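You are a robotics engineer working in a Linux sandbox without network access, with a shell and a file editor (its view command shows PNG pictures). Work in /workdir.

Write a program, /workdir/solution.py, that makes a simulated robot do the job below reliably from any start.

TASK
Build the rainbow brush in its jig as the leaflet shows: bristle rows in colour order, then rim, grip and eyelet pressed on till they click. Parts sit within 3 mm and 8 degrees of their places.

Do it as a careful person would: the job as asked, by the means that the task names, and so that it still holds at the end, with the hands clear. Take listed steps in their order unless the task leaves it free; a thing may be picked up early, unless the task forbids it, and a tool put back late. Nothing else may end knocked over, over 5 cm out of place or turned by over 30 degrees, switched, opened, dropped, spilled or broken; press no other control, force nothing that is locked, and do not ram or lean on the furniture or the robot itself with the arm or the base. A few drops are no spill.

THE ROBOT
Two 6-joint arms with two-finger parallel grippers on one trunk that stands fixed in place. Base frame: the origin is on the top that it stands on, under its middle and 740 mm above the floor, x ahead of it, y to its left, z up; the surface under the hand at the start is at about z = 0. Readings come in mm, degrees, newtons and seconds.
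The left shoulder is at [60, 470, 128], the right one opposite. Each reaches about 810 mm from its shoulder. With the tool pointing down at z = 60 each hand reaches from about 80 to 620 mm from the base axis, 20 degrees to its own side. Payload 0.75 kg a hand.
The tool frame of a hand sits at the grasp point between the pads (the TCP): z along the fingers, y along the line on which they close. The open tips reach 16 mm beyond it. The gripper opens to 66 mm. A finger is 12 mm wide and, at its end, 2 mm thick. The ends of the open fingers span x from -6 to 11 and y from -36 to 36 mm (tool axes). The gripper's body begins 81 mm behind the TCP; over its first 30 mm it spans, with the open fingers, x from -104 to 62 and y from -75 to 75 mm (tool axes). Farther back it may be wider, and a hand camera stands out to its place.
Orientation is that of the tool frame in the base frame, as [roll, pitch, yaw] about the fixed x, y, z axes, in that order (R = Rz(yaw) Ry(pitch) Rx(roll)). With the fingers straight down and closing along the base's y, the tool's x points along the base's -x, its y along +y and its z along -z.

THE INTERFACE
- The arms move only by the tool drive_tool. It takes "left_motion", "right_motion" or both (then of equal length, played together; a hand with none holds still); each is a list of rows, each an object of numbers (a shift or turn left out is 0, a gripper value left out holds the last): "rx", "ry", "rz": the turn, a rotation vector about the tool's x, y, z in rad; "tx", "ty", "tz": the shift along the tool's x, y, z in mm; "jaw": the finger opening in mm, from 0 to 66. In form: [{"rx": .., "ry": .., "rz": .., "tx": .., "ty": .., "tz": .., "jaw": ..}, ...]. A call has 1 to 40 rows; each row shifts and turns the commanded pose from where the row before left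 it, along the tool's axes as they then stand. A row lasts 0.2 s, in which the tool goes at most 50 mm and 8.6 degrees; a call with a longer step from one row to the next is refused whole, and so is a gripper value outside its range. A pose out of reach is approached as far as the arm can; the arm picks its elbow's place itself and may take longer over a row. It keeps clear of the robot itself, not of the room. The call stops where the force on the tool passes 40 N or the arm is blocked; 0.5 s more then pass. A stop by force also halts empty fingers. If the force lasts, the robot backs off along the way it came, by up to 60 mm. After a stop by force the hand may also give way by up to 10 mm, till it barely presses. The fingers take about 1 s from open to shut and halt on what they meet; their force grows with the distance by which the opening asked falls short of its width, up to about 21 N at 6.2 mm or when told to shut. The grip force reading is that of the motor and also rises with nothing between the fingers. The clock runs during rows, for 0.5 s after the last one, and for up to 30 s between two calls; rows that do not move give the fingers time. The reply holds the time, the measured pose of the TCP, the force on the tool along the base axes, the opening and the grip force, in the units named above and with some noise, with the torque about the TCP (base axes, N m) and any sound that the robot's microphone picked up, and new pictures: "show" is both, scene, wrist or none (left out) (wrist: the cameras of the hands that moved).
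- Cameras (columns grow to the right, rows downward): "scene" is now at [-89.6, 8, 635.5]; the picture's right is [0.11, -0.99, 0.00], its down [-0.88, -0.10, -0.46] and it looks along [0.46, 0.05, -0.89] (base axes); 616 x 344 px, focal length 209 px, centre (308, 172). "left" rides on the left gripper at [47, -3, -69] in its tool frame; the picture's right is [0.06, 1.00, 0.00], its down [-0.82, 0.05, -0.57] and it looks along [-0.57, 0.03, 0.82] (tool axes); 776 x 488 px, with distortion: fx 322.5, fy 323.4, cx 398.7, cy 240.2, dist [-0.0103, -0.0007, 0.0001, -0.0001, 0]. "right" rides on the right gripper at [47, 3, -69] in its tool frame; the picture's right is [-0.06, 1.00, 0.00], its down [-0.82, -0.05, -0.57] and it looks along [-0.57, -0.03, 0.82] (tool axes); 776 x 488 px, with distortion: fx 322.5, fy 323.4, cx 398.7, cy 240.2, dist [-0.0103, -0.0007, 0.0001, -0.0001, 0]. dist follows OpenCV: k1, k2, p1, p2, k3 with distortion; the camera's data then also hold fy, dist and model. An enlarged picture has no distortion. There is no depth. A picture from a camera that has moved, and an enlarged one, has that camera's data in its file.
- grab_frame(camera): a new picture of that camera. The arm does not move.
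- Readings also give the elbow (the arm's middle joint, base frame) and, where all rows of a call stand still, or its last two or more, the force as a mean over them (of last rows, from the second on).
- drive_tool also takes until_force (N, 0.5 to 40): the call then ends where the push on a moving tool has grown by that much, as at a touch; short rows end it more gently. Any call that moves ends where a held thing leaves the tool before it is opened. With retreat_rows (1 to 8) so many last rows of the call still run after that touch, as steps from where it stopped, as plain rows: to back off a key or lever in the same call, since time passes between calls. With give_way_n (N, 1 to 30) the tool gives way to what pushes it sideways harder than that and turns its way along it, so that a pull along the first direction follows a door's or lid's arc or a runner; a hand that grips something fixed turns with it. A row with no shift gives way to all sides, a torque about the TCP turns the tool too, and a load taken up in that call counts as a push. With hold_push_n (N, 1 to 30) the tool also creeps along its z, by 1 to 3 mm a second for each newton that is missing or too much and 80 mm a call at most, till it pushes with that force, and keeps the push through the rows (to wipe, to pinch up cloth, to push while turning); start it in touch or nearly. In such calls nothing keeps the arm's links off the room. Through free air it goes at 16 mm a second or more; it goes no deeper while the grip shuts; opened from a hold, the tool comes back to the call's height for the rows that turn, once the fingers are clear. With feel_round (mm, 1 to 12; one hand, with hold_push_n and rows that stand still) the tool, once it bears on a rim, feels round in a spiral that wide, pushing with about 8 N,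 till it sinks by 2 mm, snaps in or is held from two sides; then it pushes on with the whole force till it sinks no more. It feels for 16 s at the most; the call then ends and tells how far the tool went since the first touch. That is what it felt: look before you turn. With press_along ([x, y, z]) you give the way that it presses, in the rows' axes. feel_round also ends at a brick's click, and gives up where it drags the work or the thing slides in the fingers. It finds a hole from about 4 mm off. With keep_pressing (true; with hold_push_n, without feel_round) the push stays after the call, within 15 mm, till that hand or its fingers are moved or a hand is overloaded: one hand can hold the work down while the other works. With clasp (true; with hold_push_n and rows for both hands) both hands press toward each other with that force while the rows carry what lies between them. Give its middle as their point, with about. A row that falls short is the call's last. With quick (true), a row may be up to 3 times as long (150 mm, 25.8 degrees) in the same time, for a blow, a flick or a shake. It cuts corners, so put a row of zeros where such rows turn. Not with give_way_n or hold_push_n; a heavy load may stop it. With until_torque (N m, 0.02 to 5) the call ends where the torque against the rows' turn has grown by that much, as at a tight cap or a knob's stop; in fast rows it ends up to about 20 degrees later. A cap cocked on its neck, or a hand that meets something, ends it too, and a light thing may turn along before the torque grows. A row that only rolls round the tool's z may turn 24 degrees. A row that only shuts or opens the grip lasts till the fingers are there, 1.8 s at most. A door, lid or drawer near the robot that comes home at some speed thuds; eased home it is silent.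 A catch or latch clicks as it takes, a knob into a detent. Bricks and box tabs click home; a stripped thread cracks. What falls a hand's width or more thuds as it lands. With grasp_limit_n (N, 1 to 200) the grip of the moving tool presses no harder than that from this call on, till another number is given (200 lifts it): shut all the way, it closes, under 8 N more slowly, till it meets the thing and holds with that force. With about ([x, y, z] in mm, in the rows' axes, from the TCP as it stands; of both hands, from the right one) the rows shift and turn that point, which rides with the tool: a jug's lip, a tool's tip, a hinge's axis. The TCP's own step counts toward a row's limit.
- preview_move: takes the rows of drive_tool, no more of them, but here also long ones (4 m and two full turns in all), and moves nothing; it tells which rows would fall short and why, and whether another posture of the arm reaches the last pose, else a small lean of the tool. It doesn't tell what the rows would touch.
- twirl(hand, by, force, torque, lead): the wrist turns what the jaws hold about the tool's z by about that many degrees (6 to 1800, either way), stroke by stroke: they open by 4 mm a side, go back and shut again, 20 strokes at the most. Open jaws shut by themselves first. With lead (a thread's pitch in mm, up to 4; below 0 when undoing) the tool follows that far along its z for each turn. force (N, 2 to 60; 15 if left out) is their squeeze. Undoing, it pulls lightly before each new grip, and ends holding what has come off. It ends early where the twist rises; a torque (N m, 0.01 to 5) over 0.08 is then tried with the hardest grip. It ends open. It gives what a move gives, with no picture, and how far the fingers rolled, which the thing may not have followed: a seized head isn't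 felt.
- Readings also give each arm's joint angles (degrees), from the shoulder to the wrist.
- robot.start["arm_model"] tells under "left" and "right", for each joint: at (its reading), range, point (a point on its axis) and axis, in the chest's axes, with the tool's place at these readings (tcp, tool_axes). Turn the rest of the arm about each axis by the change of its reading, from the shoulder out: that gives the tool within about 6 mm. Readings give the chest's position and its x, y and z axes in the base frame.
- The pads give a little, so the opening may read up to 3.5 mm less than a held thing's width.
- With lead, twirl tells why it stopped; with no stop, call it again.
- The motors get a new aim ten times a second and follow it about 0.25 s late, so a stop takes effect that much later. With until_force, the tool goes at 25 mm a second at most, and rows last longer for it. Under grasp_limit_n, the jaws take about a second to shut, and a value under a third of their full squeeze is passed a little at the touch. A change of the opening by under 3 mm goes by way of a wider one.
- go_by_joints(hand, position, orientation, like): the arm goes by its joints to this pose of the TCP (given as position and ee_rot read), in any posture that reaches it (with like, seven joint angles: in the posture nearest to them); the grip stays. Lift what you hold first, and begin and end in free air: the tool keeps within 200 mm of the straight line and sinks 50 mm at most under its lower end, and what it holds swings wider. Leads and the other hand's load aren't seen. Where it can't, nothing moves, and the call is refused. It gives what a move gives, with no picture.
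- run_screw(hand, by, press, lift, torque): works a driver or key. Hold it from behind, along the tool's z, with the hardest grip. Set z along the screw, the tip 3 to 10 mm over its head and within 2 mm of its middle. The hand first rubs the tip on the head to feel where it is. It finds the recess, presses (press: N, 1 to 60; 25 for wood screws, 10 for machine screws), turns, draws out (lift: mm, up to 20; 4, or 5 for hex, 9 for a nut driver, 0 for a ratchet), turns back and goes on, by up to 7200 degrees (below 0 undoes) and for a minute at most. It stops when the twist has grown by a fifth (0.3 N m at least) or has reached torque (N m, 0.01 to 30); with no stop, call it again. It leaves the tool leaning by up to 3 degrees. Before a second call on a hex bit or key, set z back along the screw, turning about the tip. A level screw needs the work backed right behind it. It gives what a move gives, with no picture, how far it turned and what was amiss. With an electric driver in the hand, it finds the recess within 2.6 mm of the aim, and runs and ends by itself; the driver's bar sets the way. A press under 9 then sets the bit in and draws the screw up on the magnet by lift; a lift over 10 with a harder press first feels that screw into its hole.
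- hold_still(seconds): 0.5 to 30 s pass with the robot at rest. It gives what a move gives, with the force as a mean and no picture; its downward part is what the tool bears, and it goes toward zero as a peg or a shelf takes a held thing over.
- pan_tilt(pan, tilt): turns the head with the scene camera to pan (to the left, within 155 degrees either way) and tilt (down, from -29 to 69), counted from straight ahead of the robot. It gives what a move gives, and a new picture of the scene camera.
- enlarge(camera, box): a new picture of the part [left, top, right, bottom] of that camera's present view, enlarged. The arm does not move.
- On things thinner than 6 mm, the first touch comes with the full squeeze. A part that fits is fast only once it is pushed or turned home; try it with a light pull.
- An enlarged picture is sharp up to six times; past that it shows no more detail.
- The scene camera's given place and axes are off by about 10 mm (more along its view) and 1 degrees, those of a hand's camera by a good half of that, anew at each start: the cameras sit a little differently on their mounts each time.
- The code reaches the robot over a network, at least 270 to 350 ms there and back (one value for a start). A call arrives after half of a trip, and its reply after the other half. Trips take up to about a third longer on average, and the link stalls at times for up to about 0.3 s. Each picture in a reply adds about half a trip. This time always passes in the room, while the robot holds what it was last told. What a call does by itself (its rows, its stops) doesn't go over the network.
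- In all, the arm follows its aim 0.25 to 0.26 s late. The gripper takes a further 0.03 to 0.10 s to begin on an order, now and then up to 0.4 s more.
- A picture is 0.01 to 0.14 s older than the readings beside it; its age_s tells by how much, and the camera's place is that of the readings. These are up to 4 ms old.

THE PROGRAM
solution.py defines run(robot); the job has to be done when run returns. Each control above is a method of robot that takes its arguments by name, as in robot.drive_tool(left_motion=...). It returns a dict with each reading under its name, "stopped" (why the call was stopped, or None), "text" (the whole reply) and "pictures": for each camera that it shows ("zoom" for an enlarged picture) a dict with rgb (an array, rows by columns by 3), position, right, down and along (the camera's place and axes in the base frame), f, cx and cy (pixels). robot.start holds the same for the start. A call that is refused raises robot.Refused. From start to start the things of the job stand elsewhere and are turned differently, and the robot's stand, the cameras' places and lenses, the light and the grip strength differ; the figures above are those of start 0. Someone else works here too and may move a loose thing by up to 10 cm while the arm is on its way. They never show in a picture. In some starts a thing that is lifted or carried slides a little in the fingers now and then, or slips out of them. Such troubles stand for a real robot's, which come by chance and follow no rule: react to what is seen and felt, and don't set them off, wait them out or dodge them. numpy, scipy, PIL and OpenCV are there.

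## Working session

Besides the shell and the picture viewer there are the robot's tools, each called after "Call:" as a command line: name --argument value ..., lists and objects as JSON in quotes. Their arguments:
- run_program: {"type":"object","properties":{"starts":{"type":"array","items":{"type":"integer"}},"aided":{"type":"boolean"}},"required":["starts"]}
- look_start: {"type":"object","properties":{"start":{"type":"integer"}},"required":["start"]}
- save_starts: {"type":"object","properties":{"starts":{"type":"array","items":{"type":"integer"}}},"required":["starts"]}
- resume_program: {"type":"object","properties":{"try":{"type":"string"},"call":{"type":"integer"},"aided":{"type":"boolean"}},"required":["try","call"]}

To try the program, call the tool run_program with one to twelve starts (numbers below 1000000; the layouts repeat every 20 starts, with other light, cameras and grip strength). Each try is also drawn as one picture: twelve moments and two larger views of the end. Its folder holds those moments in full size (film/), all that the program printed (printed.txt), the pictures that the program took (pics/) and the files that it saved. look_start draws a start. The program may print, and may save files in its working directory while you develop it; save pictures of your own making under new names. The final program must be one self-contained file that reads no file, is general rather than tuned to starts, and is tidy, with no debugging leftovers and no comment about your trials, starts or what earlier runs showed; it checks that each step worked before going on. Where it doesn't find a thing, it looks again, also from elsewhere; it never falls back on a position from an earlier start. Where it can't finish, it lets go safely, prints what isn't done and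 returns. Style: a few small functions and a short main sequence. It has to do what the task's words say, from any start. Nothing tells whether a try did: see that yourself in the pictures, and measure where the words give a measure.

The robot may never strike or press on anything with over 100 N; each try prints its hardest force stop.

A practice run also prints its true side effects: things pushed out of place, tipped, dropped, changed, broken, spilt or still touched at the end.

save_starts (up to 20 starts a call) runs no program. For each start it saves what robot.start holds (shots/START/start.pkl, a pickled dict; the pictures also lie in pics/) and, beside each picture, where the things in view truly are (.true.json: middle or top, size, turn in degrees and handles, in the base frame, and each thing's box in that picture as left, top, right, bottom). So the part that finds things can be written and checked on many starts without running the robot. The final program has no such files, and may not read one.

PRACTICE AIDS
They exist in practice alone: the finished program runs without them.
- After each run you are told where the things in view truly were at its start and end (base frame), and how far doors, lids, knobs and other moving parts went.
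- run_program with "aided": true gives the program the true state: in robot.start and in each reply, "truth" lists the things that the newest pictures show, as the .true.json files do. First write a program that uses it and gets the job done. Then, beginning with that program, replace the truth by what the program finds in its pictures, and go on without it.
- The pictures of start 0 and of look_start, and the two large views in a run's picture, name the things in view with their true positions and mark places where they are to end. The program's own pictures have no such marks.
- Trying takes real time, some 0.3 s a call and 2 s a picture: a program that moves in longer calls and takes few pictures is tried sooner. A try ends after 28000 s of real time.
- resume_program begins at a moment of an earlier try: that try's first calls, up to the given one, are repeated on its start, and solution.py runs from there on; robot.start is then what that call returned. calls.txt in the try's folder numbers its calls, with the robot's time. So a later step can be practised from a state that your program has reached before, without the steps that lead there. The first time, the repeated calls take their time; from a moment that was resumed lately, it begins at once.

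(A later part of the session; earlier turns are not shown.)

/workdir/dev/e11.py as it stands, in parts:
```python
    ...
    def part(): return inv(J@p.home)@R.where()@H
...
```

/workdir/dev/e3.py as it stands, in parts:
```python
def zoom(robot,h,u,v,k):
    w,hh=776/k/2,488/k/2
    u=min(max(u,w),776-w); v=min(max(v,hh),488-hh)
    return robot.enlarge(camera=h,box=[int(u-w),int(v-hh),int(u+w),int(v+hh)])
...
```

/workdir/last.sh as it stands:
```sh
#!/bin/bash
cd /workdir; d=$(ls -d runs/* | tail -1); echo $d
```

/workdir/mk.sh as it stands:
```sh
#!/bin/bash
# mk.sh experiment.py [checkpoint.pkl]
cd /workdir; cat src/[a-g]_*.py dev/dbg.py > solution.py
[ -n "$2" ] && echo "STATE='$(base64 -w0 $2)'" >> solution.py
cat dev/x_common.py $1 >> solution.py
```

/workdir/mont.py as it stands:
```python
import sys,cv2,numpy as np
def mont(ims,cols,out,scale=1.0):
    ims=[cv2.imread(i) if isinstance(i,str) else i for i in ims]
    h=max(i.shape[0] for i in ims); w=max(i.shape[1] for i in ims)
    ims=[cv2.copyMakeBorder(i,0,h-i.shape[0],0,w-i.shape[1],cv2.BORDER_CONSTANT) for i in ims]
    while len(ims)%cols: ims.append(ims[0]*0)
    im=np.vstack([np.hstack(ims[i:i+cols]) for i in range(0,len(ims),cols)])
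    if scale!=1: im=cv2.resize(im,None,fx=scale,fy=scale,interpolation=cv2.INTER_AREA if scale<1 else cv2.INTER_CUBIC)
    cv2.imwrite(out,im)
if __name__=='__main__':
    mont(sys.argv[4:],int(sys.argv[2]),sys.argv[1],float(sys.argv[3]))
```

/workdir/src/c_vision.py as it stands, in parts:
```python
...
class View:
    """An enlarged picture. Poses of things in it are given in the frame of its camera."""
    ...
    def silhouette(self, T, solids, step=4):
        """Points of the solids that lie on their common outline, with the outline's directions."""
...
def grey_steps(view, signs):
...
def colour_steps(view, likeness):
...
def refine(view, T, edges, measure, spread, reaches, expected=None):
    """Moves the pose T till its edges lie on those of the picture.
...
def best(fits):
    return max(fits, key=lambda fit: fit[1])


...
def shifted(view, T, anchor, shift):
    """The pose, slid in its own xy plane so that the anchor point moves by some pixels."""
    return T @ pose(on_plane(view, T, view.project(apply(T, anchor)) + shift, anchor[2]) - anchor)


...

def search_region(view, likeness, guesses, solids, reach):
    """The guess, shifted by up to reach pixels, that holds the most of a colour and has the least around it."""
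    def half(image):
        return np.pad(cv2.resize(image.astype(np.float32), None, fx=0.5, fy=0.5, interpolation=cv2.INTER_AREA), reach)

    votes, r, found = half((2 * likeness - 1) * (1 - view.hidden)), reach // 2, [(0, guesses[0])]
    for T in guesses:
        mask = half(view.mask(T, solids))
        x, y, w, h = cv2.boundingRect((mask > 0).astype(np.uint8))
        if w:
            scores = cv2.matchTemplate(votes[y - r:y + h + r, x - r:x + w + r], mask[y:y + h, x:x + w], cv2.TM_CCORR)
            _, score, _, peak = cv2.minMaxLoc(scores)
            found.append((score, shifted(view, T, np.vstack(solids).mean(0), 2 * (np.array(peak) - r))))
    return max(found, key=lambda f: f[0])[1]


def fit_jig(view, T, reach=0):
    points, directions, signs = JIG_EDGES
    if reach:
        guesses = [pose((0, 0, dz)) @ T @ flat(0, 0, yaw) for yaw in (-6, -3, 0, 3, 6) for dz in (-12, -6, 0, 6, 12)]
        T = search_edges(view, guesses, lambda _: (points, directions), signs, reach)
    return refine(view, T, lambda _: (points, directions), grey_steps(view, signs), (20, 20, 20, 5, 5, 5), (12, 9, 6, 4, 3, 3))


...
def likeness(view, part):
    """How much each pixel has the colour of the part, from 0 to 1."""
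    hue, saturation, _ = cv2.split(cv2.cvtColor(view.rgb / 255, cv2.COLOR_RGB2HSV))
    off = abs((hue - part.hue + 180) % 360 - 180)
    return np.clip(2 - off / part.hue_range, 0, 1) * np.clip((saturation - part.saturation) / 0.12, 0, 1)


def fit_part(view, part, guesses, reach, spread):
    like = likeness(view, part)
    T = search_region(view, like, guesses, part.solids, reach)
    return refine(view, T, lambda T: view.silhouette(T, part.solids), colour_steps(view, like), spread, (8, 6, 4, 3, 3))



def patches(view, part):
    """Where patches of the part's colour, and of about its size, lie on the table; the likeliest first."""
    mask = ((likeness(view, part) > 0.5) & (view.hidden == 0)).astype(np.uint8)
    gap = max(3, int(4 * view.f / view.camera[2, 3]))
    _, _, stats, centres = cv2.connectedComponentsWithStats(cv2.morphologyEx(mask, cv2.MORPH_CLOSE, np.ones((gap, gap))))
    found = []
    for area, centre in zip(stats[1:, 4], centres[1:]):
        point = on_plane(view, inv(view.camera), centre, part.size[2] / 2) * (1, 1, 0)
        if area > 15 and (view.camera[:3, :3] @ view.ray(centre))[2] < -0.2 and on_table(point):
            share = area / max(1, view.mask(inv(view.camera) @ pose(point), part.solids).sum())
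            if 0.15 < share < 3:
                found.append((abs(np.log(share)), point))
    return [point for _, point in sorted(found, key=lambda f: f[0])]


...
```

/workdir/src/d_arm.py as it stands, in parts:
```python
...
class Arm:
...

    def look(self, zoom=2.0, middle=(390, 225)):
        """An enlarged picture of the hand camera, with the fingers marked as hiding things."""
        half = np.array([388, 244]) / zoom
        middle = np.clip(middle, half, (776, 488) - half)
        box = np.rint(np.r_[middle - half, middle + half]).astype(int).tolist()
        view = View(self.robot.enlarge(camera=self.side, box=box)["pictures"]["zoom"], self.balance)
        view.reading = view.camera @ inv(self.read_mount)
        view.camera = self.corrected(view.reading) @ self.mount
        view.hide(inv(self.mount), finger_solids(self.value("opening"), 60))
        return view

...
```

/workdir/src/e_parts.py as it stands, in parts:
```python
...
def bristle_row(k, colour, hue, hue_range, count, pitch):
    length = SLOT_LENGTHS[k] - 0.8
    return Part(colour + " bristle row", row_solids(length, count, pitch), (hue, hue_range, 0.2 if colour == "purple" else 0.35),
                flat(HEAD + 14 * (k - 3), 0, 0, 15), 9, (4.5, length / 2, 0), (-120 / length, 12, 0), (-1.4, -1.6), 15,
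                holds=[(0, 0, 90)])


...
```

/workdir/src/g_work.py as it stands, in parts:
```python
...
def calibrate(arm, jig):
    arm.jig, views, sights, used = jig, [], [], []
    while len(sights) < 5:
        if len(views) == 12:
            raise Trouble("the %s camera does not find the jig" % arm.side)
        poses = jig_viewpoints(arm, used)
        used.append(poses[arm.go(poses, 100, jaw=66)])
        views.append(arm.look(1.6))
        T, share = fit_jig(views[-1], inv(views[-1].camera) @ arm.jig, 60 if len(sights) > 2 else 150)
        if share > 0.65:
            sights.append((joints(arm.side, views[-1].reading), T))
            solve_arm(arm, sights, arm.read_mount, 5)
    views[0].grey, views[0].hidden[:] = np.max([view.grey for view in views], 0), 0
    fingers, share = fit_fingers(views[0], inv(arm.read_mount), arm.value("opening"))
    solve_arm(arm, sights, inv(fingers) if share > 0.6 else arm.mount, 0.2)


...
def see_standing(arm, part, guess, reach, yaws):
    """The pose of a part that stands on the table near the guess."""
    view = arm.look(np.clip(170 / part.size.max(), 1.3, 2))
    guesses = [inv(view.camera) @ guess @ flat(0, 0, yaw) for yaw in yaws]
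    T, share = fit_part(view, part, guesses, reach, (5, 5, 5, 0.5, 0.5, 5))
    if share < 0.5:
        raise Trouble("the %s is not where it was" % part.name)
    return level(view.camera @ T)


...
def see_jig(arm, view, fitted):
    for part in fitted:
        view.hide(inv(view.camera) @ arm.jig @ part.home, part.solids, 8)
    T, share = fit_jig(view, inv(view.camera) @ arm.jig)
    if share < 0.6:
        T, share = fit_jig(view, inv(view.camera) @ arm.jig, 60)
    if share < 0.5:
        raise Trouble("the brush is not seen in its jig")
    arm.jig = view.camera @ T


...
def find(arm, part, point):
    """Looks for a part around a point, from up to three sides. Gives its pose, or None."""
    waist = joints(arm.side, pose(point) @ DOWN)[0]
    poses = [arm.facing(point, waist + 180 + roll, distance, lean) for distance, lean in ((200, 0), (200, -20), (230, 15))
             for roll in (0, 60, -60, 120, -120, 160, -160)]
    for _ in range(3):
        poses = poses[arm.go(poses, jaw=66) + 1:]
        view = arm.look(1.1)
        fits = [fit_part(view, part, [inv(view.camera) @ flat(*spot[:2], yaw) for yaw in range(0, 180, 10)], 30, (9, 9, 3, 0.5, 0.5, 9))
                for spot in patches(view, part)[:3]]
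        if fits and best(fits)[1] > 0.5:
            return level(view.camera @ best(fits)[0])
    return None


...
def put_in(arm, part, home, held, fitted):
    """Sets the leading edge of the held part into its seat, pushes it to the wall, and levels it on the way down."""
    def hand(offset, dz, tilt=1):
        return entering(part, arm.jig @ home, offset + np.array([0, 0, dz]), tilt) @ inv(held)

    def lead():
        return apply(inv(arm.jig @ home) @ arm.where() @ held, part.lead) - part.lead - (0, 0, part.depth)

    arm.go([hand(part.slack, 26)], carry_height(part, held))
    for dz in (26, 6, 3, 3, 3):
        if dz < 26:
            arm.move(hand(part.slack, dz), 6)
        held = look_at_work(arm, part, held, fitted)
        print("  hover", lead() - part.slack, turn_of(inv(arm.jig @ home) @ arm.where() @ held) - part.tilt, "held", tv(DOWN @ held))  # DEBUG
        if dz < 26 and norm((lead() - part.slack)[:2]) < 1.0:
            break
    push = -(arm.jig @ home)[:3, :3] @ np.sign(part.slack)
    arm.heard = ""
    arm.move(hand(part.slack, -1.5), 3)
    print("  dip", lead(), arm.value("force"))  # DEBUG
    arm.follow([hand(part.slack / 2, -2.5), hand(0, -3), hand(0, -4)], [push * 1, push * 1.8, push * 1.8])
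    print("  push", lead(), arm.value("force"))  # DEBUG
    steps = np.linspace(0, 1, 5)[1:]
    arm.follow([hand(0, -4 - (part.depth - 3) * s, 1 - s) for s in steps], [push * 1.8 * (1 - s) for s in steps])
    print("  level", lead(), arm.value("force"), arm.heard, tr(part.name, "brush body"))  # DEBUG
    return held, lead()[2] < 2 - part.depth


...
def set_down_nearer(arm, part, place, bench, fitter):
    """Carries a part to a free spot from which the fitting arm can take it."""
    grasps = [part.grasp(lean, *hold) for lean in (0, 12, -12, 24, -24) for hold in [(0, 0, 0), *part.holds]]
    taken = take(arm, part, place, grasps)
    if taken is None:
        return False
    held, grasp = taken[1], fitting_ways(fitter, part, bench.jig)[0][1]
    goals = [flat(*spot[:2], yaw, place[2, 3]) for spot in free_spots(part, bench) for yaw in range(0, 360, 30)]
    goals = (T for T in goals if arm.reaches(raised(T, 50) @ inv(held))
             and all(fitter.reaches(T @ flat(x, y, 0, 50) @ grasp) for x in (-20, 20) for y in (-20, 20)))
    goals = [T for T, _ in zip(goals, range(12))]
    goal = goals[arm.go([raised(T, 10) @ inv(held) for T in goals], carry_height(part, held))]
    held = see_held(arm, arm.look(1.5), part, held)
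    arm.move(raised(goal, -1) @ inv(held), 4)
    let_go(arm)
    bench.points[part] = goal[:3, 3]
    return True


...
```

Call:
resume_program --try "025_start1" --call 273 --aided true

```text
start 1: the program crashed; ended at 478 s after 12 calls; force stops 0; side effects: none; picture: runs/026_start1/film.png
truly, at the start (base frame, mm): red bristle row middle [142.0, -16.0, 14.0], turned -159.0 degrees; orange bristle row middle [278.0, -386.0, 14.0], turned 141.0 degrees; yellow bristle row middle [433.0, 186.0, 14.0], turned -65.0 degrees; green bristle row middle [545.0, -475.0, 14.0], turned 103.0 degrees; teal bristle row middle [494.0, 190.0, 14.0], turned 161.0 degrees; blue bristle row middle [418.0, -352.0, 14.0], turned -70.0 degrees; purple bristle row middle [515.0, -24.0, 14.0], turned 62.0 degrees; brush rim middle [224.0, -104.0, 5.0], turned 94.0 degrees; handle grip middle [190.0, 115.0, 6.0], turned -13.0 degrees; hanging eyelet middle [456.0, -161.0, 7.0], turned -96.0 degrees; brush body middle [370.0, -86.0, 16.0], turned -90.0 degrees; eyelet stand middle [335.0, -400.0, 5.0], turned -90.0 degrees; leaflet middle [663.0, 29.0, 133.0], turned -91.0 degrees
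truly, at the end (base frame, mm): orange bristle row middle [371.0, -112.0, 29.0], turned -89.0 degrees; yellow bristle row middle [371.0, -127.0, 29.0], turned -90.0 degrees; green bristle row middle [371.0, -141.0, 29.0], turned -90.0 degrees; teal bristle row middle [371.0, -155.0, 29.0], turned -89.0 degrees; blue bristle row middle [371.0, -168.0, 29.0], turned 90.0 degrees; purple bristle row middle [515.0, -24.0, 14.0], turned 62.0 degrees; brush rim middle [224.0, -104.0, 5.0], turned 94.0 degrees; handle grip middle [190.0, 115.0, 6.0], turned -13.0 degrees; hanging eyelet middle [456.0, -161.0, 7.0], turned -96.0 degrees; leaflet middle [663.0, 29.0, 133.0], turned -91.0 degrees; brush body middle [370.0, -87.0, 16.0], turned -89.0 degrees; eyelet stand middle [335.0, -400.0, 5.0], turned -90.0 degrees
== purple bristle row 273
CKPT purple 273
 #278 purple 0.92 [522.7 -24.6   1.2  -0.    0.   61.2]
 #283 purple 0.79 [519.4 -28.4   0.8  -0.2   0.4  61. ]
 #285 purple 0.26 [519.5 -28.4  -0.4   0.    0.   50.4]
Traceback (most recent call last):
  File "solution.py", line 913, in run
    try: main(Rec(robot))
         ~~~~^^^^^^^^^^^^
  File "solution.py", line 962, in main
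    def main(robot): build(restore(robot)['b'] if 'STATE' in globals() else Bench(robot))
                     ~~~~~^^^^^^^^^^^^^^^^^^^^^^^^^^^^^^^^^^^^^^^^^^^^^^^^^^^^^^^^^^^^^^^
  File "solution.py", line 959, in build
    if install(p,b): break
       ~~~~~~~^^^^^
  File "solution.py", line 848, in install
    set_down_nearer(arm, part, place, bench, fitters[0])
    ~~~~~~~~~~~~~~~^^^^^^^^^^^^^^^^^^^^^^^^^^^^^^^^^^^^^
  File "solution.py", line 818, in set_down_nearer
    taken = take(arm, part, place, grasps)
  File "solution.py", line 753, in take
    return k, pick(arm, part, T, grasp)
              ~~~~^^^^^^^^^^^^^^^^^^^^^
  File "solution.py", line 700, in pick
    place = see_standing(arm, part, place, 60, range(-12, 13, 4))
  File "solution.py", line 674, in see_standing
    raise Trouble("the %s is not where it was" % part.name)
<run_path>.Trouble: the purple bristle row is not where it was
```

```bash
cd /workdir; cat > rep.sh <<'E'
#!/bin/bash
d=${1:-$(./last.sh)}; grep -v '^ #.*\[\|^cal\|CKPT' $d/printed.txt | cut -c1-160; grep '^ #.*\[' $d/printed.txt | awk '{printf "%s:%s:%s ", $1,$2,$3}'
E
chmod +x rep.sh; ./rep.sh
```

```text
== purple bristle row 273
Traceback (most recent call last):
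  File "solution.py", line 913, in run
    try: main(Rec(robot))
         ~~~~^^^^^^^^^^^^
  File "solution.py", line 962, in main
    def main(robot): build(restore(robot)['b'] if 'STATE' in globals() else Bench(robot))
                     ~~~~~^^^^^^^^^^^^^^^^^^^^^^^^^^^^^^^^^^^^^^^^^^^^^^^^^^^^^^^^^^^^^^^
  File "solution.py", line 959, in build
    if install(p,b): break
       ~~~~~~~^^^^^
  File "solution.py", line 848, in install
    set_down_nearer(arm, part, place, bench, fitters[0])
    ~~~~~~~~~~~~~~~^^^^^^^^^^^^^^^^^^^^^^^^^^^^^^^^^^^^^
  File "solution.py", line 818, in set_down_nearer
    taken = take(arm, part, place, grasps)
  File "solution.py", line 753, in take
    return k, pick(arm, part, T, grasp)
              ~~~~^^^^^^^^^^^^^^^^^^^^^
  File "solution.py", line 700, in pick
    place = see_standing(arm, part, place, 60, range(-12, 13, 4))
  File "solution.py", line 674, in see_standing
    raise Trouble("the %s is not where it was" % part.name)
<run_path>.Trouble: the purple bristle row is not where it was
#278:purple:0.92 #283:purple:0.79 #285:purple:0.26 
```

```bash
cd /workdir; d=runs/026_start1; python3 mont.py v/m.png 2 0.8 $d/o283_p.jpg $d/o285_p.jpg
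```

```text
(no output)
```

View /workdir/v/m.png

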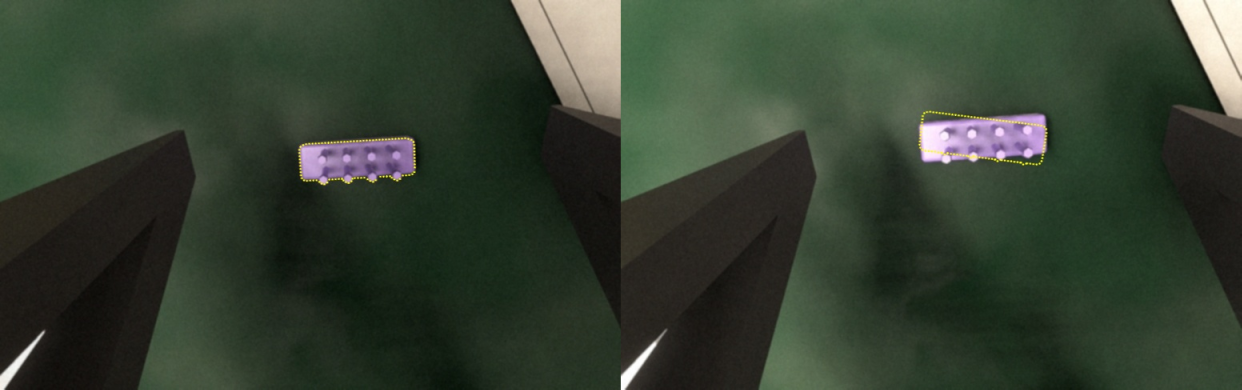

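```bash
cd /workdir; python3 - <<'E'
s=open('src/c_vision.py').read()
a=s.index('def search_region'); b=s.index('def fit_jig')
s=s[:a]+'''def search_region(view, likeness, guesses, solids, reach):
    """The guesses, each shifted by up to reach pixels to cover the most of a colour; the best first."""
    def half(image):
        return np.pad(cv2.resize(image.astype(np.float32), None, fx=0.5, fy=0.5, interpolation=cv2.INTER_AREA), reach)

    votes, r, found = half((3 * likeness - 1) * (1 - view.hidden)), reach // 2, []
    for T in guesses:
        mask = half(view.mask(T, solids))
        x, y, w, h = cv2.boundingRect((mask > 0).astype(np.uint8))
        if w:
            scores = cv2.matchTemplate(votes[y - r:y + h + r, x - r:x + w + r], mask[y:y + h, x:x + w], cv2.TM_CCORR)
            _, score, _, peak = cv2.minMaxLoc(scores)
            found.append((score, shifted(view, T, np.vstack(solids).mean(0), 2 * (np.array(peak) - r))))
    return [T for _, T in sorted(found, key=lambda f: -f[0])]


'''+s[b:]
a=s.index('def fit_part'); b=s.index('def patches')
s=s[:a]+'''def fit_part(view, part, guesses, reach, spread):
    like = likeness(view, part)
    fits = [(guesses[0], 0)]
    for T in search_region(view, like, guesses, part.solids, reach)[:6]:
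        fits.append(refine(view, T, lambda T: view.silhouette(T, part.solids), colour_steps(view, like), spread, (8, 6, 4, 3, 3)))
        if fits[-1][1] > 0.85:
            break
    return best(fits)


'''+s[b:]
open('src/c_vision.py','w').write(s)
E
sed -i 's/0.2 if colour == "purple"/0.12 if colour == "purple"/' src/e_parts.py; ./mk.sh dev/e17.py runs/025_start1/ck_purple.pkl
```

```text
(no output)
```

Call:
resume_program --try "025_start1" --call 273 --aided true

```text
start 1: the program crashed; ended at 663 s after 142 calls; force stops 0; side effects: rb grip is still touched; rb grip does not stay where it was left; picture: runs/027_start1/film.png
truly, at the start (base frame, mm): red bristle row middle [142.0, -16.0, 14.0], turned -159.0 degrees; orange bristle row middle [278.0, -386.0, 14.0], turned 141.0 degrees; yellow bristle row middle [433.0, 186.0, 14.0], turned -65.0 degrees; green bristle row middle [545.0, -475.0, 14.0], turned 103.0 degrees; teal bristle row middle [494.0, 190.0, 14.0], turned 161.0 degrees; blue bristle row middle [418.0, -352.0, 14.0], turned -70.0 degrees; purple bristle row middle [515.0, -24.0, 14.0], turned 62.0 degrees; brush rim middle [224.0, -104.0, 5.0], turned 94.0 degrees; handle grip middle [190.0, 115.0, 6.0], turned -13.0 degrees; hanging eyelet middle [456.0, -161.0, 7.0], turned -96.0 degrees; brush body middle [370.0, -86.0, 16.0], turned -90.0 degrees; eyelet stand middle [335.0, -400.0, 5.0], turned -90.0 degrees; leaflet middle [663.0, 29.0, 133.0], turned -91.0 degrees
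truly, at the end (base frame, mm): red bristle row middle [369.0, -98.0, 29.0], turned -90.0 degrees; orange bristle row middle [369.0, -111.0, 29.0], turned -90.0 degrees; yellow bristle row middle [369.0, -126.0, 29.0], turned -90.0 degrees; green bristle row middle [369.0, -140.0, 29.0], turned -90.0 degrees; teal bristle row middle [369.0, -154.0, 29.0], turned -90.0 degrees; blue bristle row middle [369.0, -167.0, 29.0], turned 90.0 degrees; purple bristle row middle [369.0, -182.0, 29.0], turned 90.0 degrees; brush rim middle [369.0, -140.0, 25.0], turned 90.0 degrees; handle grip middle [364.0, -34.0, 46.0], turned -90.0 degrees; brush body middle [369.0, -86.0, 16.0], turned -90.0 degrees; leaflet middle [663.0, 29.0, 133.0], turned -91.0 degrees; eyelet stand middle [335.0, -400.0, 5.0], turned -90.0 degrees
.5, 7.3]
  level [-0.73 -1.16  4.92] [-8.0, 11.9, 4.5]  [([370.0, -56.0, 30.0], -90.0, 10), ([370.0, -87.0, 16.0], -90.0, 0)]
  MISS handle grip
 #403 handle 0.56 [365.4 -73.   45.4 -12.3  -2.9  87.9]
 #403 jig 0.77 [ 363.6 -118.9   -0.5    0.8   -1.   -91.7]
  hover [-5.85 -0.9  21.72] [-0.63  3.16 -0.14] held [-3.1 -0.1 -6.6  0.5 -3.9  0.2]
 #405 handle 0.69 [367.6 -65.3  30.9 -11.4  -4.8  89.2]
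 #405 jig 0.85 [ 363.5 -113.3   -1.     0.9   -0.8  -91.8]
  hover [-3.65 -1.92  8.71] [-1.28  1.53  1.32] held [-0.7 -0.6 -6.9 -0.6 -2.9  1.2]
 #407 handle 0.82 [364.6 -63.8  30.2 -12.4  -2.2  86.8]
 #407 jig 0.87 [ 363.7 -112.3   -0.7    0.8   -0.9  -91.8]
  hover [-3.48  0.57  6.49] [-0.36  3.87 -0.99] held [-2.4 -0.4 -5.7 -0.8  0.9  0.4]
 #409 handle 0.77 [365.9 -61.5  27.9  -9.8  -4.6  88. ]
 #409 jig 0.81 [ 363.9 -107.6   -1.3    1.    -1.   -91.9]
  hover [-5.27 -0.13  6.64] [-0.06  0.59  0.21] held [-2.5 -0.4 -5.7 -1.   1.2  0.3]
 #411 handle 0.91 [365.1 -55.   22.4  -8.3  -5.   88. ]
 #411 jig 0.86 [ 363.3 -108.    -1.2    0.9   -1.   -92. ]
  hover [1.39 0.41 1.77] [ 0.66 -0.6   0.03] held [-2.3 -0.3 -5.4 -0.3  0.7  0.3]
  dip [-0.36 -1.41 -2.46] [4.6, -8.6, -0.4]
  push [ 0.28  0.27 -3.01] [7.1, -10.5, 5.0]
  level [ 4.33  3.48 -0.68] [2.2, -4.8, 5.1]  [([366.0, -37.0, 25.0], -90.0, 0), ([369.0, -86.0, 16.0], -90.0, 0)]
  MISS handle grip
Traceback (most recent call last):
  File "solution.py", line 916, in run
    try: main(Rec(robot))
         ~~~~^^^^^^^^^^^^
  File "solution.py", line 965, in main
    def main(robot): build(restore(robot)['b'] if 'STATE' in globals() else Bench(robot))
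                     ~~~~~^^^^^^^^^^^^^^^^^^^^^^^^^^^^^^^^^^^^^^^^^^^^^^^^^^^^^^^^^^^^^^^
  File "solution.py", line 962, in build
    if install(p,b): break
       ~~~~~~~^^^^^
  File "solution.py", line 855, in install
    held, entered = put_in(arm, part, home, held, bench.fitted)
                    ~~~~~~^^^^^^^^^^^^^^^^^^^^^^^^^^^^^^^^^^^^^
  File "solution.py", line 780, in put_in
    arm.go([hand(part.slack, 26)], carry_height(part, held))
    ~~~~~~^^^^^^^^^^^^^^^^^^^^^^^^^^^^^^^^^^^^^^^^^^^^^^^^^^
  File "solution.py", line 513, in go
    raise Trouble("no free path for the %s arm" % self.side)
<run_path>.Trouble: no free path for the left arm
```

```bash
cd /workdir; ./rep.sh | grep -v '^  File\|^    '
```

```text
== purple bristle row 273
  hover [ 2.43 -1.   29.43] [1.25 0.11 0.22] held [  2.   -0.2 -12.7  -0.5  -7.6   0.1]
  hover [ 1.07 -0.24  5.44] [-0.19 -1.35  0.34] held [  1.9  -0.2 -13.2  -0.5  -8.5  -0. ]
  hover [ 1.44 -0.15  3.1 ] [ 0.2  -0.74 -0.02] held [  1.9  -0.3 -13.4  -0.4  -9.    0. ]
  hover [ 1.83 -0.74  1.51] [-0.   -0.03  0.23] held [  1.9  -0.2 -13.3  -0.4  -8.8   0.2]
  hover [0.84 0.99 1.69] [-0.64 -0.8   0.35] held [  1.7  -0.3 -13.9  -0.5  -9.3   0.2]
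  dip [-0.5  -2.04 -1.56] [5.0, 2.8, -0.5]
  push [ 0.59  0.37 -3.23] [-4.1, 5.9, 6.0]
  level [ 0.38  0.02 -8.82] [-4.5, -3.4, 0.5]  [([372.0, -182.0, 29.0], 90.0, 1), ([370.0, -87.0, 16.0], -89.0, 0)]
DONE purple bristle row 326 [([371.0, -183.0, 29.0], 90.0, 0), ([370.0, -87.0, 16.0], -89.0, 0)]
== brush rim 326
  hover [-0.21  0.71 27.  ] [-1.54 -0.44 -0.3 ] held [-0.  -0.  -2.3  0.1 -8.1 -0.1]
  hover [0.22 1.6  4.74] [-0.2  -0.04 -0.13] held [ 0.  -0.  -2.4 -0.  -8.1 -0.3]
  hover [-0.05  0.79  3.3 ] [0.19 0.14 0.14] held [ 0.4 -0.  -2.4  0.1 -7.8 -0.2]
  dip [ 1.2   0.96 -2.89] [0.5, 0.3, 2.7]
  push [-0.58 -2.21 -4.23] [4.6, -4.1, 4.4]
  #349 None ['heard: snap']
  level [-0.33 -0.76 -2.9 ] [2.7, 2.2, 4.5] snap [([369.0, -140.0, 25.0], 90.0, 1), ([369.0, -86.0, 16.0], -90.0, 1)]
DONE brush rim 352 [([369.0, -140.0, 25.0], 90.0, 0), ([369.0, -86.0, 16.0], -90.0, 0)]
== handle grip 352
  hover [-2.2  -2.88 30.55] [1.78 0.12 0.46] held [ 0.6 -0.1 -5.5 -0.3 -7.7  0. ]
  hover [2.34 0.72 6.13] [ 0.52 -0.18  0.04] held [ 0.6 -0.1 -5.4  0.3 -7.7  0.1]
  hover [-3.95  1.    6.91] [ 0.05 -0.12  0.26] held [-2.6 -0.1 -6.   0.4 -8.1  0.1]
  hover [2.54 1.87 2.66] [0.51 0.3  0.01] held [ 0.5 -0.  -5.6  0.8 -7.6  0.1]
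  hover [-2.73  0.82  6.47] [0.11 0.13 0.11] held [-2.7 -0.  -5.9  1.  -7.9  0.2]
  dip [-3.83 -0.93 -0.65] [2.5, -6.5, 2.8]
  push [-3.47  0.37 -1.34] [7.0, -9.9, 3.3]
  level [-3.35  0.42 -1.  ] [-4.7, 7.1, -1.3]  [([369.0, -32.0, 24.0], -90.0, 2), ([369.0, -86.0, 16.0], -90.0, 0)]
  MISS handle grip
  hover [17.68 -0.89 25.12] [ 0.27 -0.52  0.19] held [ 0.6 -0.  -5.4  0.5 -7.9  0.1]
  hover [10.   -0.91  7.57] [-0.65  0.53  0.01] held [ 0.6 -0.1 -5.5  0.3 -7.7  0.1]
  hover [-4.15 -1.54  7.45] [-0.03  0.7   0.41] held [ 0.5 -0.1 -5.6  0.2 -7.5  0.1]
  hover [ 3.23 -0.5   7.57] [-0.02  0.64  0.18] held [ 0.6 -0.1 -5.5  0.4 -7.5  0.1]
  hover [-2.73 -1.81  8.19] [-0.32  0.28  0.3 ] held [ 0.5 -0.1 -5.5  0.4 -7.5  0.2]
  dip [-3.84 -3.26  7.64] [0.9, -1.0, 1.6]
  push [-0.82 -0.76  2.77] [3.9, -4.5, 7.3]
  level [-0.73 -1.16  4.92] [-8.0, 11.9, 4.5]  [([370.0, -56.0, 30.0], -90.0, 10), ([370.0, -87.0, 16.0], -90.0, 0)]
  MISS handle grip
  hover [-5.85 -0.9  21.72] [-0.63  3.16 -0.14] held [-3.1 -0.1 -6.6  0.5 -3.9  0.2]
  hover [-3.65 -1.92  8.71] [-1.28  1.53  1.32] held [-0.7 -0.6 -6.9 -0.6 -2.9  1.2]
  hover [-3.48  0.57  6.49] [-0.36  3.87 -0.99] held [-2.4 -0.4 -5.7 -0.8  0.9  0.4]
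  hover [-5.27 -0.13  6.64] [-0.06  0.59  0.21] held [-2.5 -0.4 -5.7 -1.   1.2  0.3]
  hover [1.39 0.41 1.77] [ 0.66 -0.6   0.03] held [-2.3 -0.3 -5.4 -0.3  0.7  0.3]
  dip [-0.36 -1.41 -2.46] [4.6, -8.6, -0.4]
  push [ 0.28  0.27 -3.01] [7.1, -10.5, 5.0]
  level [ 4.33  3.48 -0.68] [2.2, -4.8, 5.1]  [([366.0, -37.0, 25.0], -90.0, 0), ([369.0, -86.0, 16.0], -90.0, 0)]
  MISS handle grip
Traceback (most recent call last):
<run_path>.Trouble: no free path for the left arm
#278:purple:1.00 #283:purple:0.81 #285:purple:1.00 #292:purple:1.00 #301:purple:0.91 #306:purple:0.89 #312:purple:0.80 #312:jig:0.74 #314:purple:0.88 #314:jig:0.65 #316:purple:0.84 #316:jig:0.70 #318:purple:0.84 #318:jig:0.70 #320:purple:0.82 #320:jig:0.70 #331:brush:0.78 #336:brush:0.89 #342:brush:0.65 #342:jig:0.75 #344:brush:0.61 #344:jig:0.84 #346:brush:0.61 #346:jig:0.81 #360:handle:0.56 #360:handle:0.10 #365:handle:0.91 #371:handle:0.86 #371:jig:0.55 #371:jig:0.96 #373:handle:0.88 #373:jig:0.87 #375:handle:0.72 #375:jig:0.86 #377:handle:0.90 #377:jig:0.93 #379:handle:0.74 #379:jig:0.82 #387:handle:0.87 #387:jig:0.82 #389:handle:0.83 #389:jig:0.87 #391:handle:0.87 #391:jig:0.84 #393:handle:0.86 #393:jig:0.85 #395:handle:0.85 #395:jig:0.76 #403:handle:0.56 #403:jig:0.77 #405:handle:0.69 #405:jig:0.85 #407:handle:0.82 #407:jig:0.87 #409:handle:0.77 #409:jig:0.81 #411:handle:0.91 #411:jig:0.86 
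```

```bash
cd /workdir; d=runs/027_start1; grep '^ #3[6-9]' $d/printed.txt | head -30; ls $d | head -8; python3 mont.py v/m.png 3 0.55 $d/o365_p.jpg $d/o373_p.jpg $d/o375_p.jpg $d/o373_j.jpg $d/o375_j.jpg $d/o387_j.jpg
```

```text
 #360 handle 0.56 [189.5 104.2  -0.9   0.   -0.  160.7]
 #360 handle 0.10 [ 366.6 -185.    -0.1    0.    -0.    99.3]
 #365 handle 0.91 [190.3 106.8  -0.2   0.2  -0.  165. ]
 #371 handle 0.86 [367.2 -45.8  51.5  -9.   -4.3  88.6]
 #371 jig 0.55 [364.7 -94.7   0.2  -1.7   1.7 -91.6]
 #371 jig 0.96 [364.  -95.4  -1.1   1.7  -2.  -91.7]
 #373 handle 0.88 [364.5 -43.3  27.6  -9.3  -5.2  88. ]
 #373 jig 0.87 [363.6 -97.3  -0.6   1.3  -1.5 -91.8]
 #375 handle 0.72 [364.  -49.7  28.4  -9.7  -5.7  88.2]
 #375 jig 0.86 [363.7 -97.4  -0.7   1.5  -1.4 -91.8]
 #377 handle 0.90 [363.3 -42.3  24.3  -9.5  -4.9  88. ]
 #377 jig 0.93 [363.6 -96.5  -0.9   1.5  -1.3 -91.7]
 #379 handle 0.74 [364.6 -48.8  28.2  -9.6  -5.5  88.1]
 #379 jig 0.82 [363.8 -97.6  -0.8   1.5  -1.2 -91.7]
 #387 handle 0.87 [365.6 -41.4  46.2  -9.7  -6.2  88.3]
 #387 jig 0.82 [ 363.6 -110.8   -1.     1.9   -2.   -91.7]
 #389 handle 0.83 [365.4 -60.4  29.7 -10.8  -5.8  88. ]
 #389 jig 0.87 [ 363.  -121.8   -0.8    1.7   -1.6  -91.6]
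 #391 handle 0.87 [365.9 -71.   29.8 -10.7  -5.5  88.4]
 #391 jig 0.84 [ 363.1 -118.2   -0.8    1.9   -1.7  -91.8]
 #393 handle 0.86 [364.9 -69.5  29.6 -10.5  -5.3  88.2]
 #393 jig 0.85 [ 362.9 -124.1   -0.8    1.7   -1.6  -91.7]
 #395 handle 0.85 [366.5 -72.4  29.6 -10.3  -5.9  88.3]
 #395 jig 0.76 [ 363.2 -121.    -1.2    1.7   -1.5  -91.7]
calls.txt
ck_grip.pkl
ck_purple.pkl
ck_rim.pkl
film
film.png
log.pkl
o278_p.jpg
```

View /workdir/v/m.png

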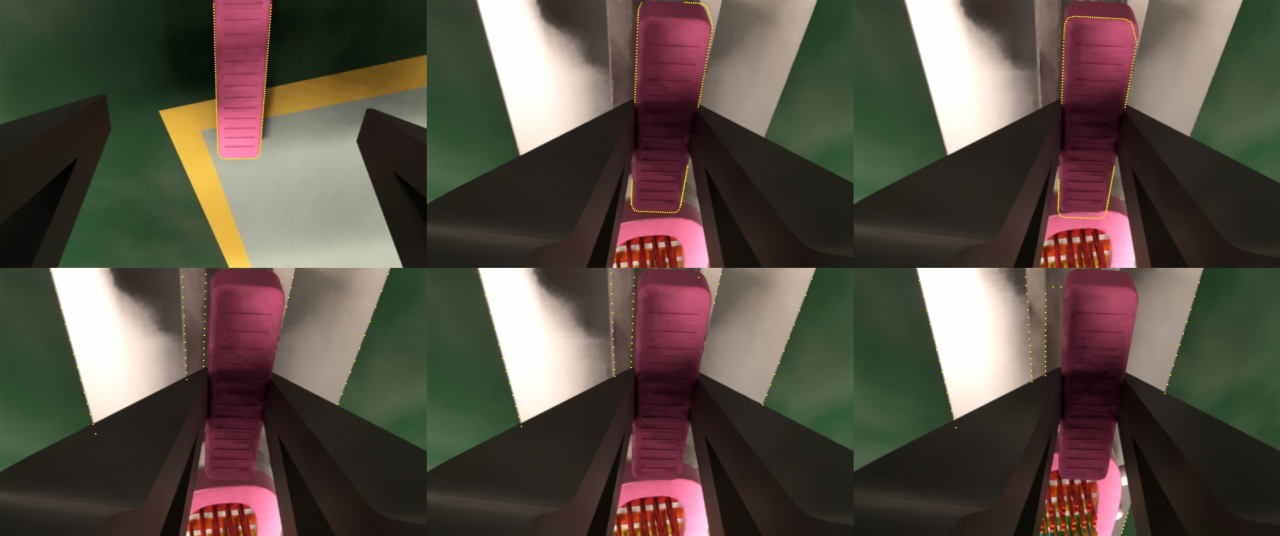

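```bash
cd /workdir; python3 - <<'E'
s=open('src/g_work.py').read()
s=s.replace("arm.look(np.clip(170 / part.size.max(), 1.3, 2))","arm.look()").replace("arm.look(1.5)","arm.look()").replace("arm.look(1.6)","arm.look()")
s=s.replace("T, share = fit_jig(view, inv(view.camera) @ arm.jig)\n","T, share = fit_jig(view, inv(view.camera) @ arm.jig, 0, (3, 3, 3, 2, 2, 2))\n")
s=s.replace("inv(view.camera) @ arm.jig, 60)\n    if share < 0.5","inv(view.camera) @ arm.jig, 30, (3, 3, 3, 2, 2, 2))\n    if share < 0.5")
s=s.replace("60 if len(sights) > 2 else 150)","60 if len(sights) > 2 else 150, (20, 20, 20, 5, 5, 5))")
s=s.replace("for dz in (26, 6, 3, 3, 3):","for dz in (26, 5, 3, 3):").replace("[:2]) < 1.0:","[:2]) < 1.5:")
open('src/g_work.py','w').write(s)
s=open('src/c_vision.py').read()
s=s.replace("def fit_jig(view, T, reach=0):","def fit_jig(view, T, reach, spread):").replace("grey_steps(view, signs), (20, 20, 20, 5, 5, 5), (12","grey_steps(view, signs), spread, (12")
open('src/c_vision.py','w').write(s)
s=open('src/d_arm.py').read()
a=s.index('    def look('); b=s.index('        view = View(self.robot.enlarge')
s=s[:a]+'''    def look(self, box=(104, 0, 676, 360)):
        """An enlarged picture of the hand camera, with the fingers marked as hiding things."""
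'''+s[b:].replace("box=box)","box=list(box))")
open('src/d_arm.py','w').write(s)
s=open('src/g_work.py').read()
s=s.replace("arm.look(1.1)","arm.look((35, 0, 741, 444))")
open('src/g_work.py','w').write(s)
E
tail -3 runs/027_start1/calls.txt | cut -c1-150; ./mk.sh dev/e17.py runs/027_start1/ck_grip.pkl
```

```text
413 659.5 s drive_tool
414 661.5 s drive_tool
415 663.1 s drive_tool
```

Call:
resume_program --try "027_start1" --call 352 --aided true

```text
start 1: the program crashed; ended at 745 s after 120 calls; force stops 0; side effects: rb green is still touched; picture: runs/028_start1/film.png
truly, at the start (base frame, mm): red bristle row middle [142.0, -16.0, 14.0], turned -159.0 degrees; orange bristle row middle [278.0, -386.0, 14.0], turned 141.0 degrees; yellow bristle row middle [433.0, 186.0, 14.0], turned -65.0 degrees; green bristle row middle [545.0, -475.0, 14.0], turned 103.0 degrees; teal bristle row middle [494.0, 190.0, 14.0], turned 161.0 degrees; blue bristle row middle [418.0, -352.0, 14.0], turned -70.0 degrees; purple bristle row middle [515.0, -24.0, 14.0], turned 62.0 degrees; brush rim middle [224.0, -104.0, 5.0], turned 94.0 degrees; handle grip middle [190.0, 115.0, 6.0], turned -13.0 degrees; hanging eyelet middle [456.0, -161.0, 7.0], turned -96.0 degrees; brush body middle [370.0, -86.0, 16.0], turned -90.0 degrees; eyelet stand middle [335.0, -400.0, 5.0], turned -90.0 degrees; leaflet middle [663.0, 29.0, 133.0], turned -91.0 degrees
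truly, at the end (base frame, mm): red bristle row middle [371.0, -98.0, 29.0], turned -90.0 degrees; orange bristle row middle [371.0, -112.0, 29.0], turned -90.0 degrees; yellow bristle row middle [371.0, -126.0, 29.0], turned -90.0 degrees; green bristle row middle [372.0, -139.0, 29.0], turned -90.0 degrees; teal bristle row middle [371.0, -154.0, 29.0], turned -90.0 degrees; blue bristle row middle [371.0, -167.0, 29.0], turned 90.0 degrees; purple bristle row middle [372.0, -182.0, 29.0], turned 90.0 degrees; brush rim middle [371.0, -140.0, 25.0], turned 90.0 degrees; handle grip middle [370.0, -27.0, 24.0], turned -90.0 degrees; hanging eyelet middle [456.0, -161.0, 7.0], turned -96.0 degrees; brush body middle [371.0, -86.0, 16.0], turned -90.0 degrees; eyelet stand middle [335.0, -400.0, 5.0], turned -90.0 degrees; leaflet middle [663.0, 29.0, 133.0], turned -91.0 degrees
ver [ 4.85 -1.36 26.43] [ 0.53 -2.75  0.17] held [  0.7  -0.1  -6.7  -0.1 -11.7  -0.1]
 #445 handle 0.77 [364.3 -50.5  25.8  -8.5  -7.1  88.5]
 #445 jig 0.85 [363.5 -98.6  -0.6   1.5  -1.5 -91.7]
  hover [-3.7   0.97  5.11] [-0.07 -1.76  0.38] held [ -3.1  -0.3  -8.1  -0.1 -13.3   0.2]
 #447 handle 0.80 [364.1 -43.5  24.7  -9.8  -4.5  88. ]
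 #447 jig 0.82 [363.6 -98.7  -0.5   1.4  -1.4 -91.7]
  hover [3.61 1.35 2.54] [ 0.59  0.75 -0.06] held [ -0.1  -0.1  -6.9   0.6 -12.3   0.2]
 #449 handle 0.66 [365.8 -52.1  27.3  -9.6  -5.1  88.1]
 #449 jig 0.78 [363.7 -98.9  -0.4   1.3  -1.4 -91.7]
  hover [-4.4  -0.88  5.34] [ 0.33  0.13 -0.02] held [ -3.6  -0.1  -7.9   1.1 -12.2   0.2]
  dip [-2.07 -0.41  0.72] [4.1, -9.5, 0.5]
  push [-0.41  0.96  0.48] [2.5, -0.9, 6.4]
  level [-1.52  0.1   0.19] [-5.4, 8.2, 1.4]  [([369.0, -30.0, 26.0], -90.0, 2), ([369.0, -86.0, 16.0], -90.0, 0)]
  MISS handle grip
DONE handle grip 456 [([370.0, -28.0, 23.0], -90.0, 4), ([369.0, -86.0, 16.0], -90.0, 0)]
== hanging eyelet 456
CKPT eyelet 456
 #465 hanging 0.40 [ 462.3 -162.7   -0.4   -0.    -0.    50.1]
 #465 hanging 0.28 [ 700.8 -103.8    0.3    0.    -0.    59.9]
 #465 hanging 0.52 [ 365.8 -113.5    0.1    0.     0.    39.8]
 #470 hanging 0.52 [ 382.3 -120.8    2.3    0.     0.  -144.2]
 #472 hanging 0.35 [ 384.  -121.     1.3    0.    -0.  -148.2]
Traceback (most recent call last):
  File "solution.py", line 913, in run
    try: main(Rec(robot))
         ~~~~^^^^^^^^^^^^
  File "solution.py", line 962, in main
    def main(robot): build(restore(robot)['b'] if 'STATE' in globals() else Bench(robot))
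                     ~~~~~^^^^^^^^^^^^^^^^^^^^^^^^^^^^^^^^^^^^^^^^^^^^^^^^^^^^^^^^^^^^^^^
  File "solution.py", line 959, in build
    if install(p,b): break
       ~~~~~~~^^^^^
  File "solution.py", line 846, in install
    taken = take(arm, part, place, [grasp for _, grasp in ways])
  File "solution.py", line 753, in take
    return k, pick(arm, part, T, grasp)
              ~~~~^^^^^^^^^^^^^^^^^^^^^
  File "solution.py", line 700, in pick
    place = see_standing(arm, part, place, 60, range(-12, 13, 4))
  File "solution.py", line 674, in see_standing
    raise Trouble("the %s is not where it was" % part.name)
<run_path>.Trouble: the hanging eyelet is not where it was
```

```bash
cd /workdir; d=runs/028_start1; ./rep.sh | head -24; python3 - <<'E'
import cv2,numpy as np,glob
d='runs/028_start1/'
fs=sorted(glob.glob(d+'o*_p.jpg')); print([f[-10:-6] for f in fs])
ims=[cv2.imread(f)[0:420,250:560] for f in fs[1:6]]
e=cv2.imread(sorted(glob.glob(d+'pics/*zoom.png'))[-3])
cv2.imwrite('v/m.png',np.vstack([np.hstack(ims),np.hstack([e[60:400],cv2.imread(fs[-2])[60:400,:774]])]))
E
```

```text
== handle grip 352
  hover [ 1.02 -1.29 28.16] [ 1.29 -0.01  0.82] held [-0.1 -0.2 -5.5 -0.2 -7.8  0.2]
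  hover [-2.6  -1.31  5.94] [-0.81 -1.49  0.25] held [-3.3 -0.4 -6.8 -0.9 -9.3  0.2]
  hover [3.73 0.16 2.93] [ 2.19  0.62 -0.11] held [-0.7 -0.  -5.5  0.8 -8.5  0.3]
  hover [-3.87 -0.31  5.67] [0.43 0.44 0.11] held [-3.5 -0.1 -6.4  0.8 -8.6  0.3]
  dip [-1.97 -1.16 -0.1 ] [5.1, -9.4, -1.0]
  push [-1.87  0.44 -0.28] [6.6, -9.2, 7.7]
  level [-1.67  0.29  0.19] [-5.7, 8.9, 1.2]  [([368.0, -31.0, 26.0], -91.0, 2), ([369.0, -86.0, 16.0], -90.0, 0)]
  MISS handle grip
  hover [ 4.86  1.2  21.73] [-0.21 -0.06 -0.48] held [-0.1 -0.1 -5.4  0.6 -8.1  0.1]
  hover [-4.23 -0.28  6.73] [-0.48 -0.04  0.08] held [-3.6 -0.2 -6.4  0.4 -8.5  0.2]
  hover [3.82 0.53 2.32] [ 0.4   0.58 -0.03] held [-0.1 -0.1 -5.3  0.6 -7.9  0.1]
  hover [-3.58  0.2   5.6 ] [-0.05 -0.54 -0.05] held [-3.6 -0.1 -6.3  0.7 -8.4  0.2]
  dip [-2.15 -0.44 -0.26] [5.5, -9.9, -0.6]
  push [-0.33  2.24  0.3 ] [2.7, -0.9, 7.6]
  level [-1.48  1.24  0.02] [-6.0, 10.1, 1.4]  [([368.0, -31.0, 26.0], -90.0, 1), ([370.0, -86.0, 16.0], -91.0, 0)]
  MISS handle grip
  hover [ 5.77 -0.07 23.97] [-1.69 -0.44  0.32] held [ 0.3 -0.1 -6.7 -0.  -8.7  0.1]
  hover [-4.61 -0.55  7.44] [ 0.07  2.17 -0.31] held [-3.5  0.  -6.5  0.3 -7.  -0.2]
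  hover [ 2.78 -0.47  5.24] [ 0.45 -0.42  0.63] held [ 0.1 -0.1 -7.   0.7 -8.1  0.2]
  hover [-3.48 -0.33  6.42] [ 0.03 -2.6   0.63] held [ -3.1  -0.2  -8.1   0.9 -10.4   0.5]
  dip [-2.25 -0.47 -0.34] [5.0, -8.7, -1.2]
  push [-0.77  1.3  -0.16] [3.4, -4.1, 6.5]
  level [-1.16  1.05  0.05] [-6.1, 8.3, 0.7]  [([369.0, -31.0, 26.0], -91.0, 2), ([370.0, -86.0, 16.0], -90.0, 0)]
['o360', 'o365', 'o367', 'o373', 'o375', 'o377', 'o379', 'o387', 'o389', 'o391', 'o393', 'o401', 'o403', 'o405', 'o407', 'o415', 'o417', 'o419', 'o421', 'o429', 'o431', 'o433', 'o435', 'o443', 'o445', 'o447', 'o449', 'o465', 'o470', 'o472']
```

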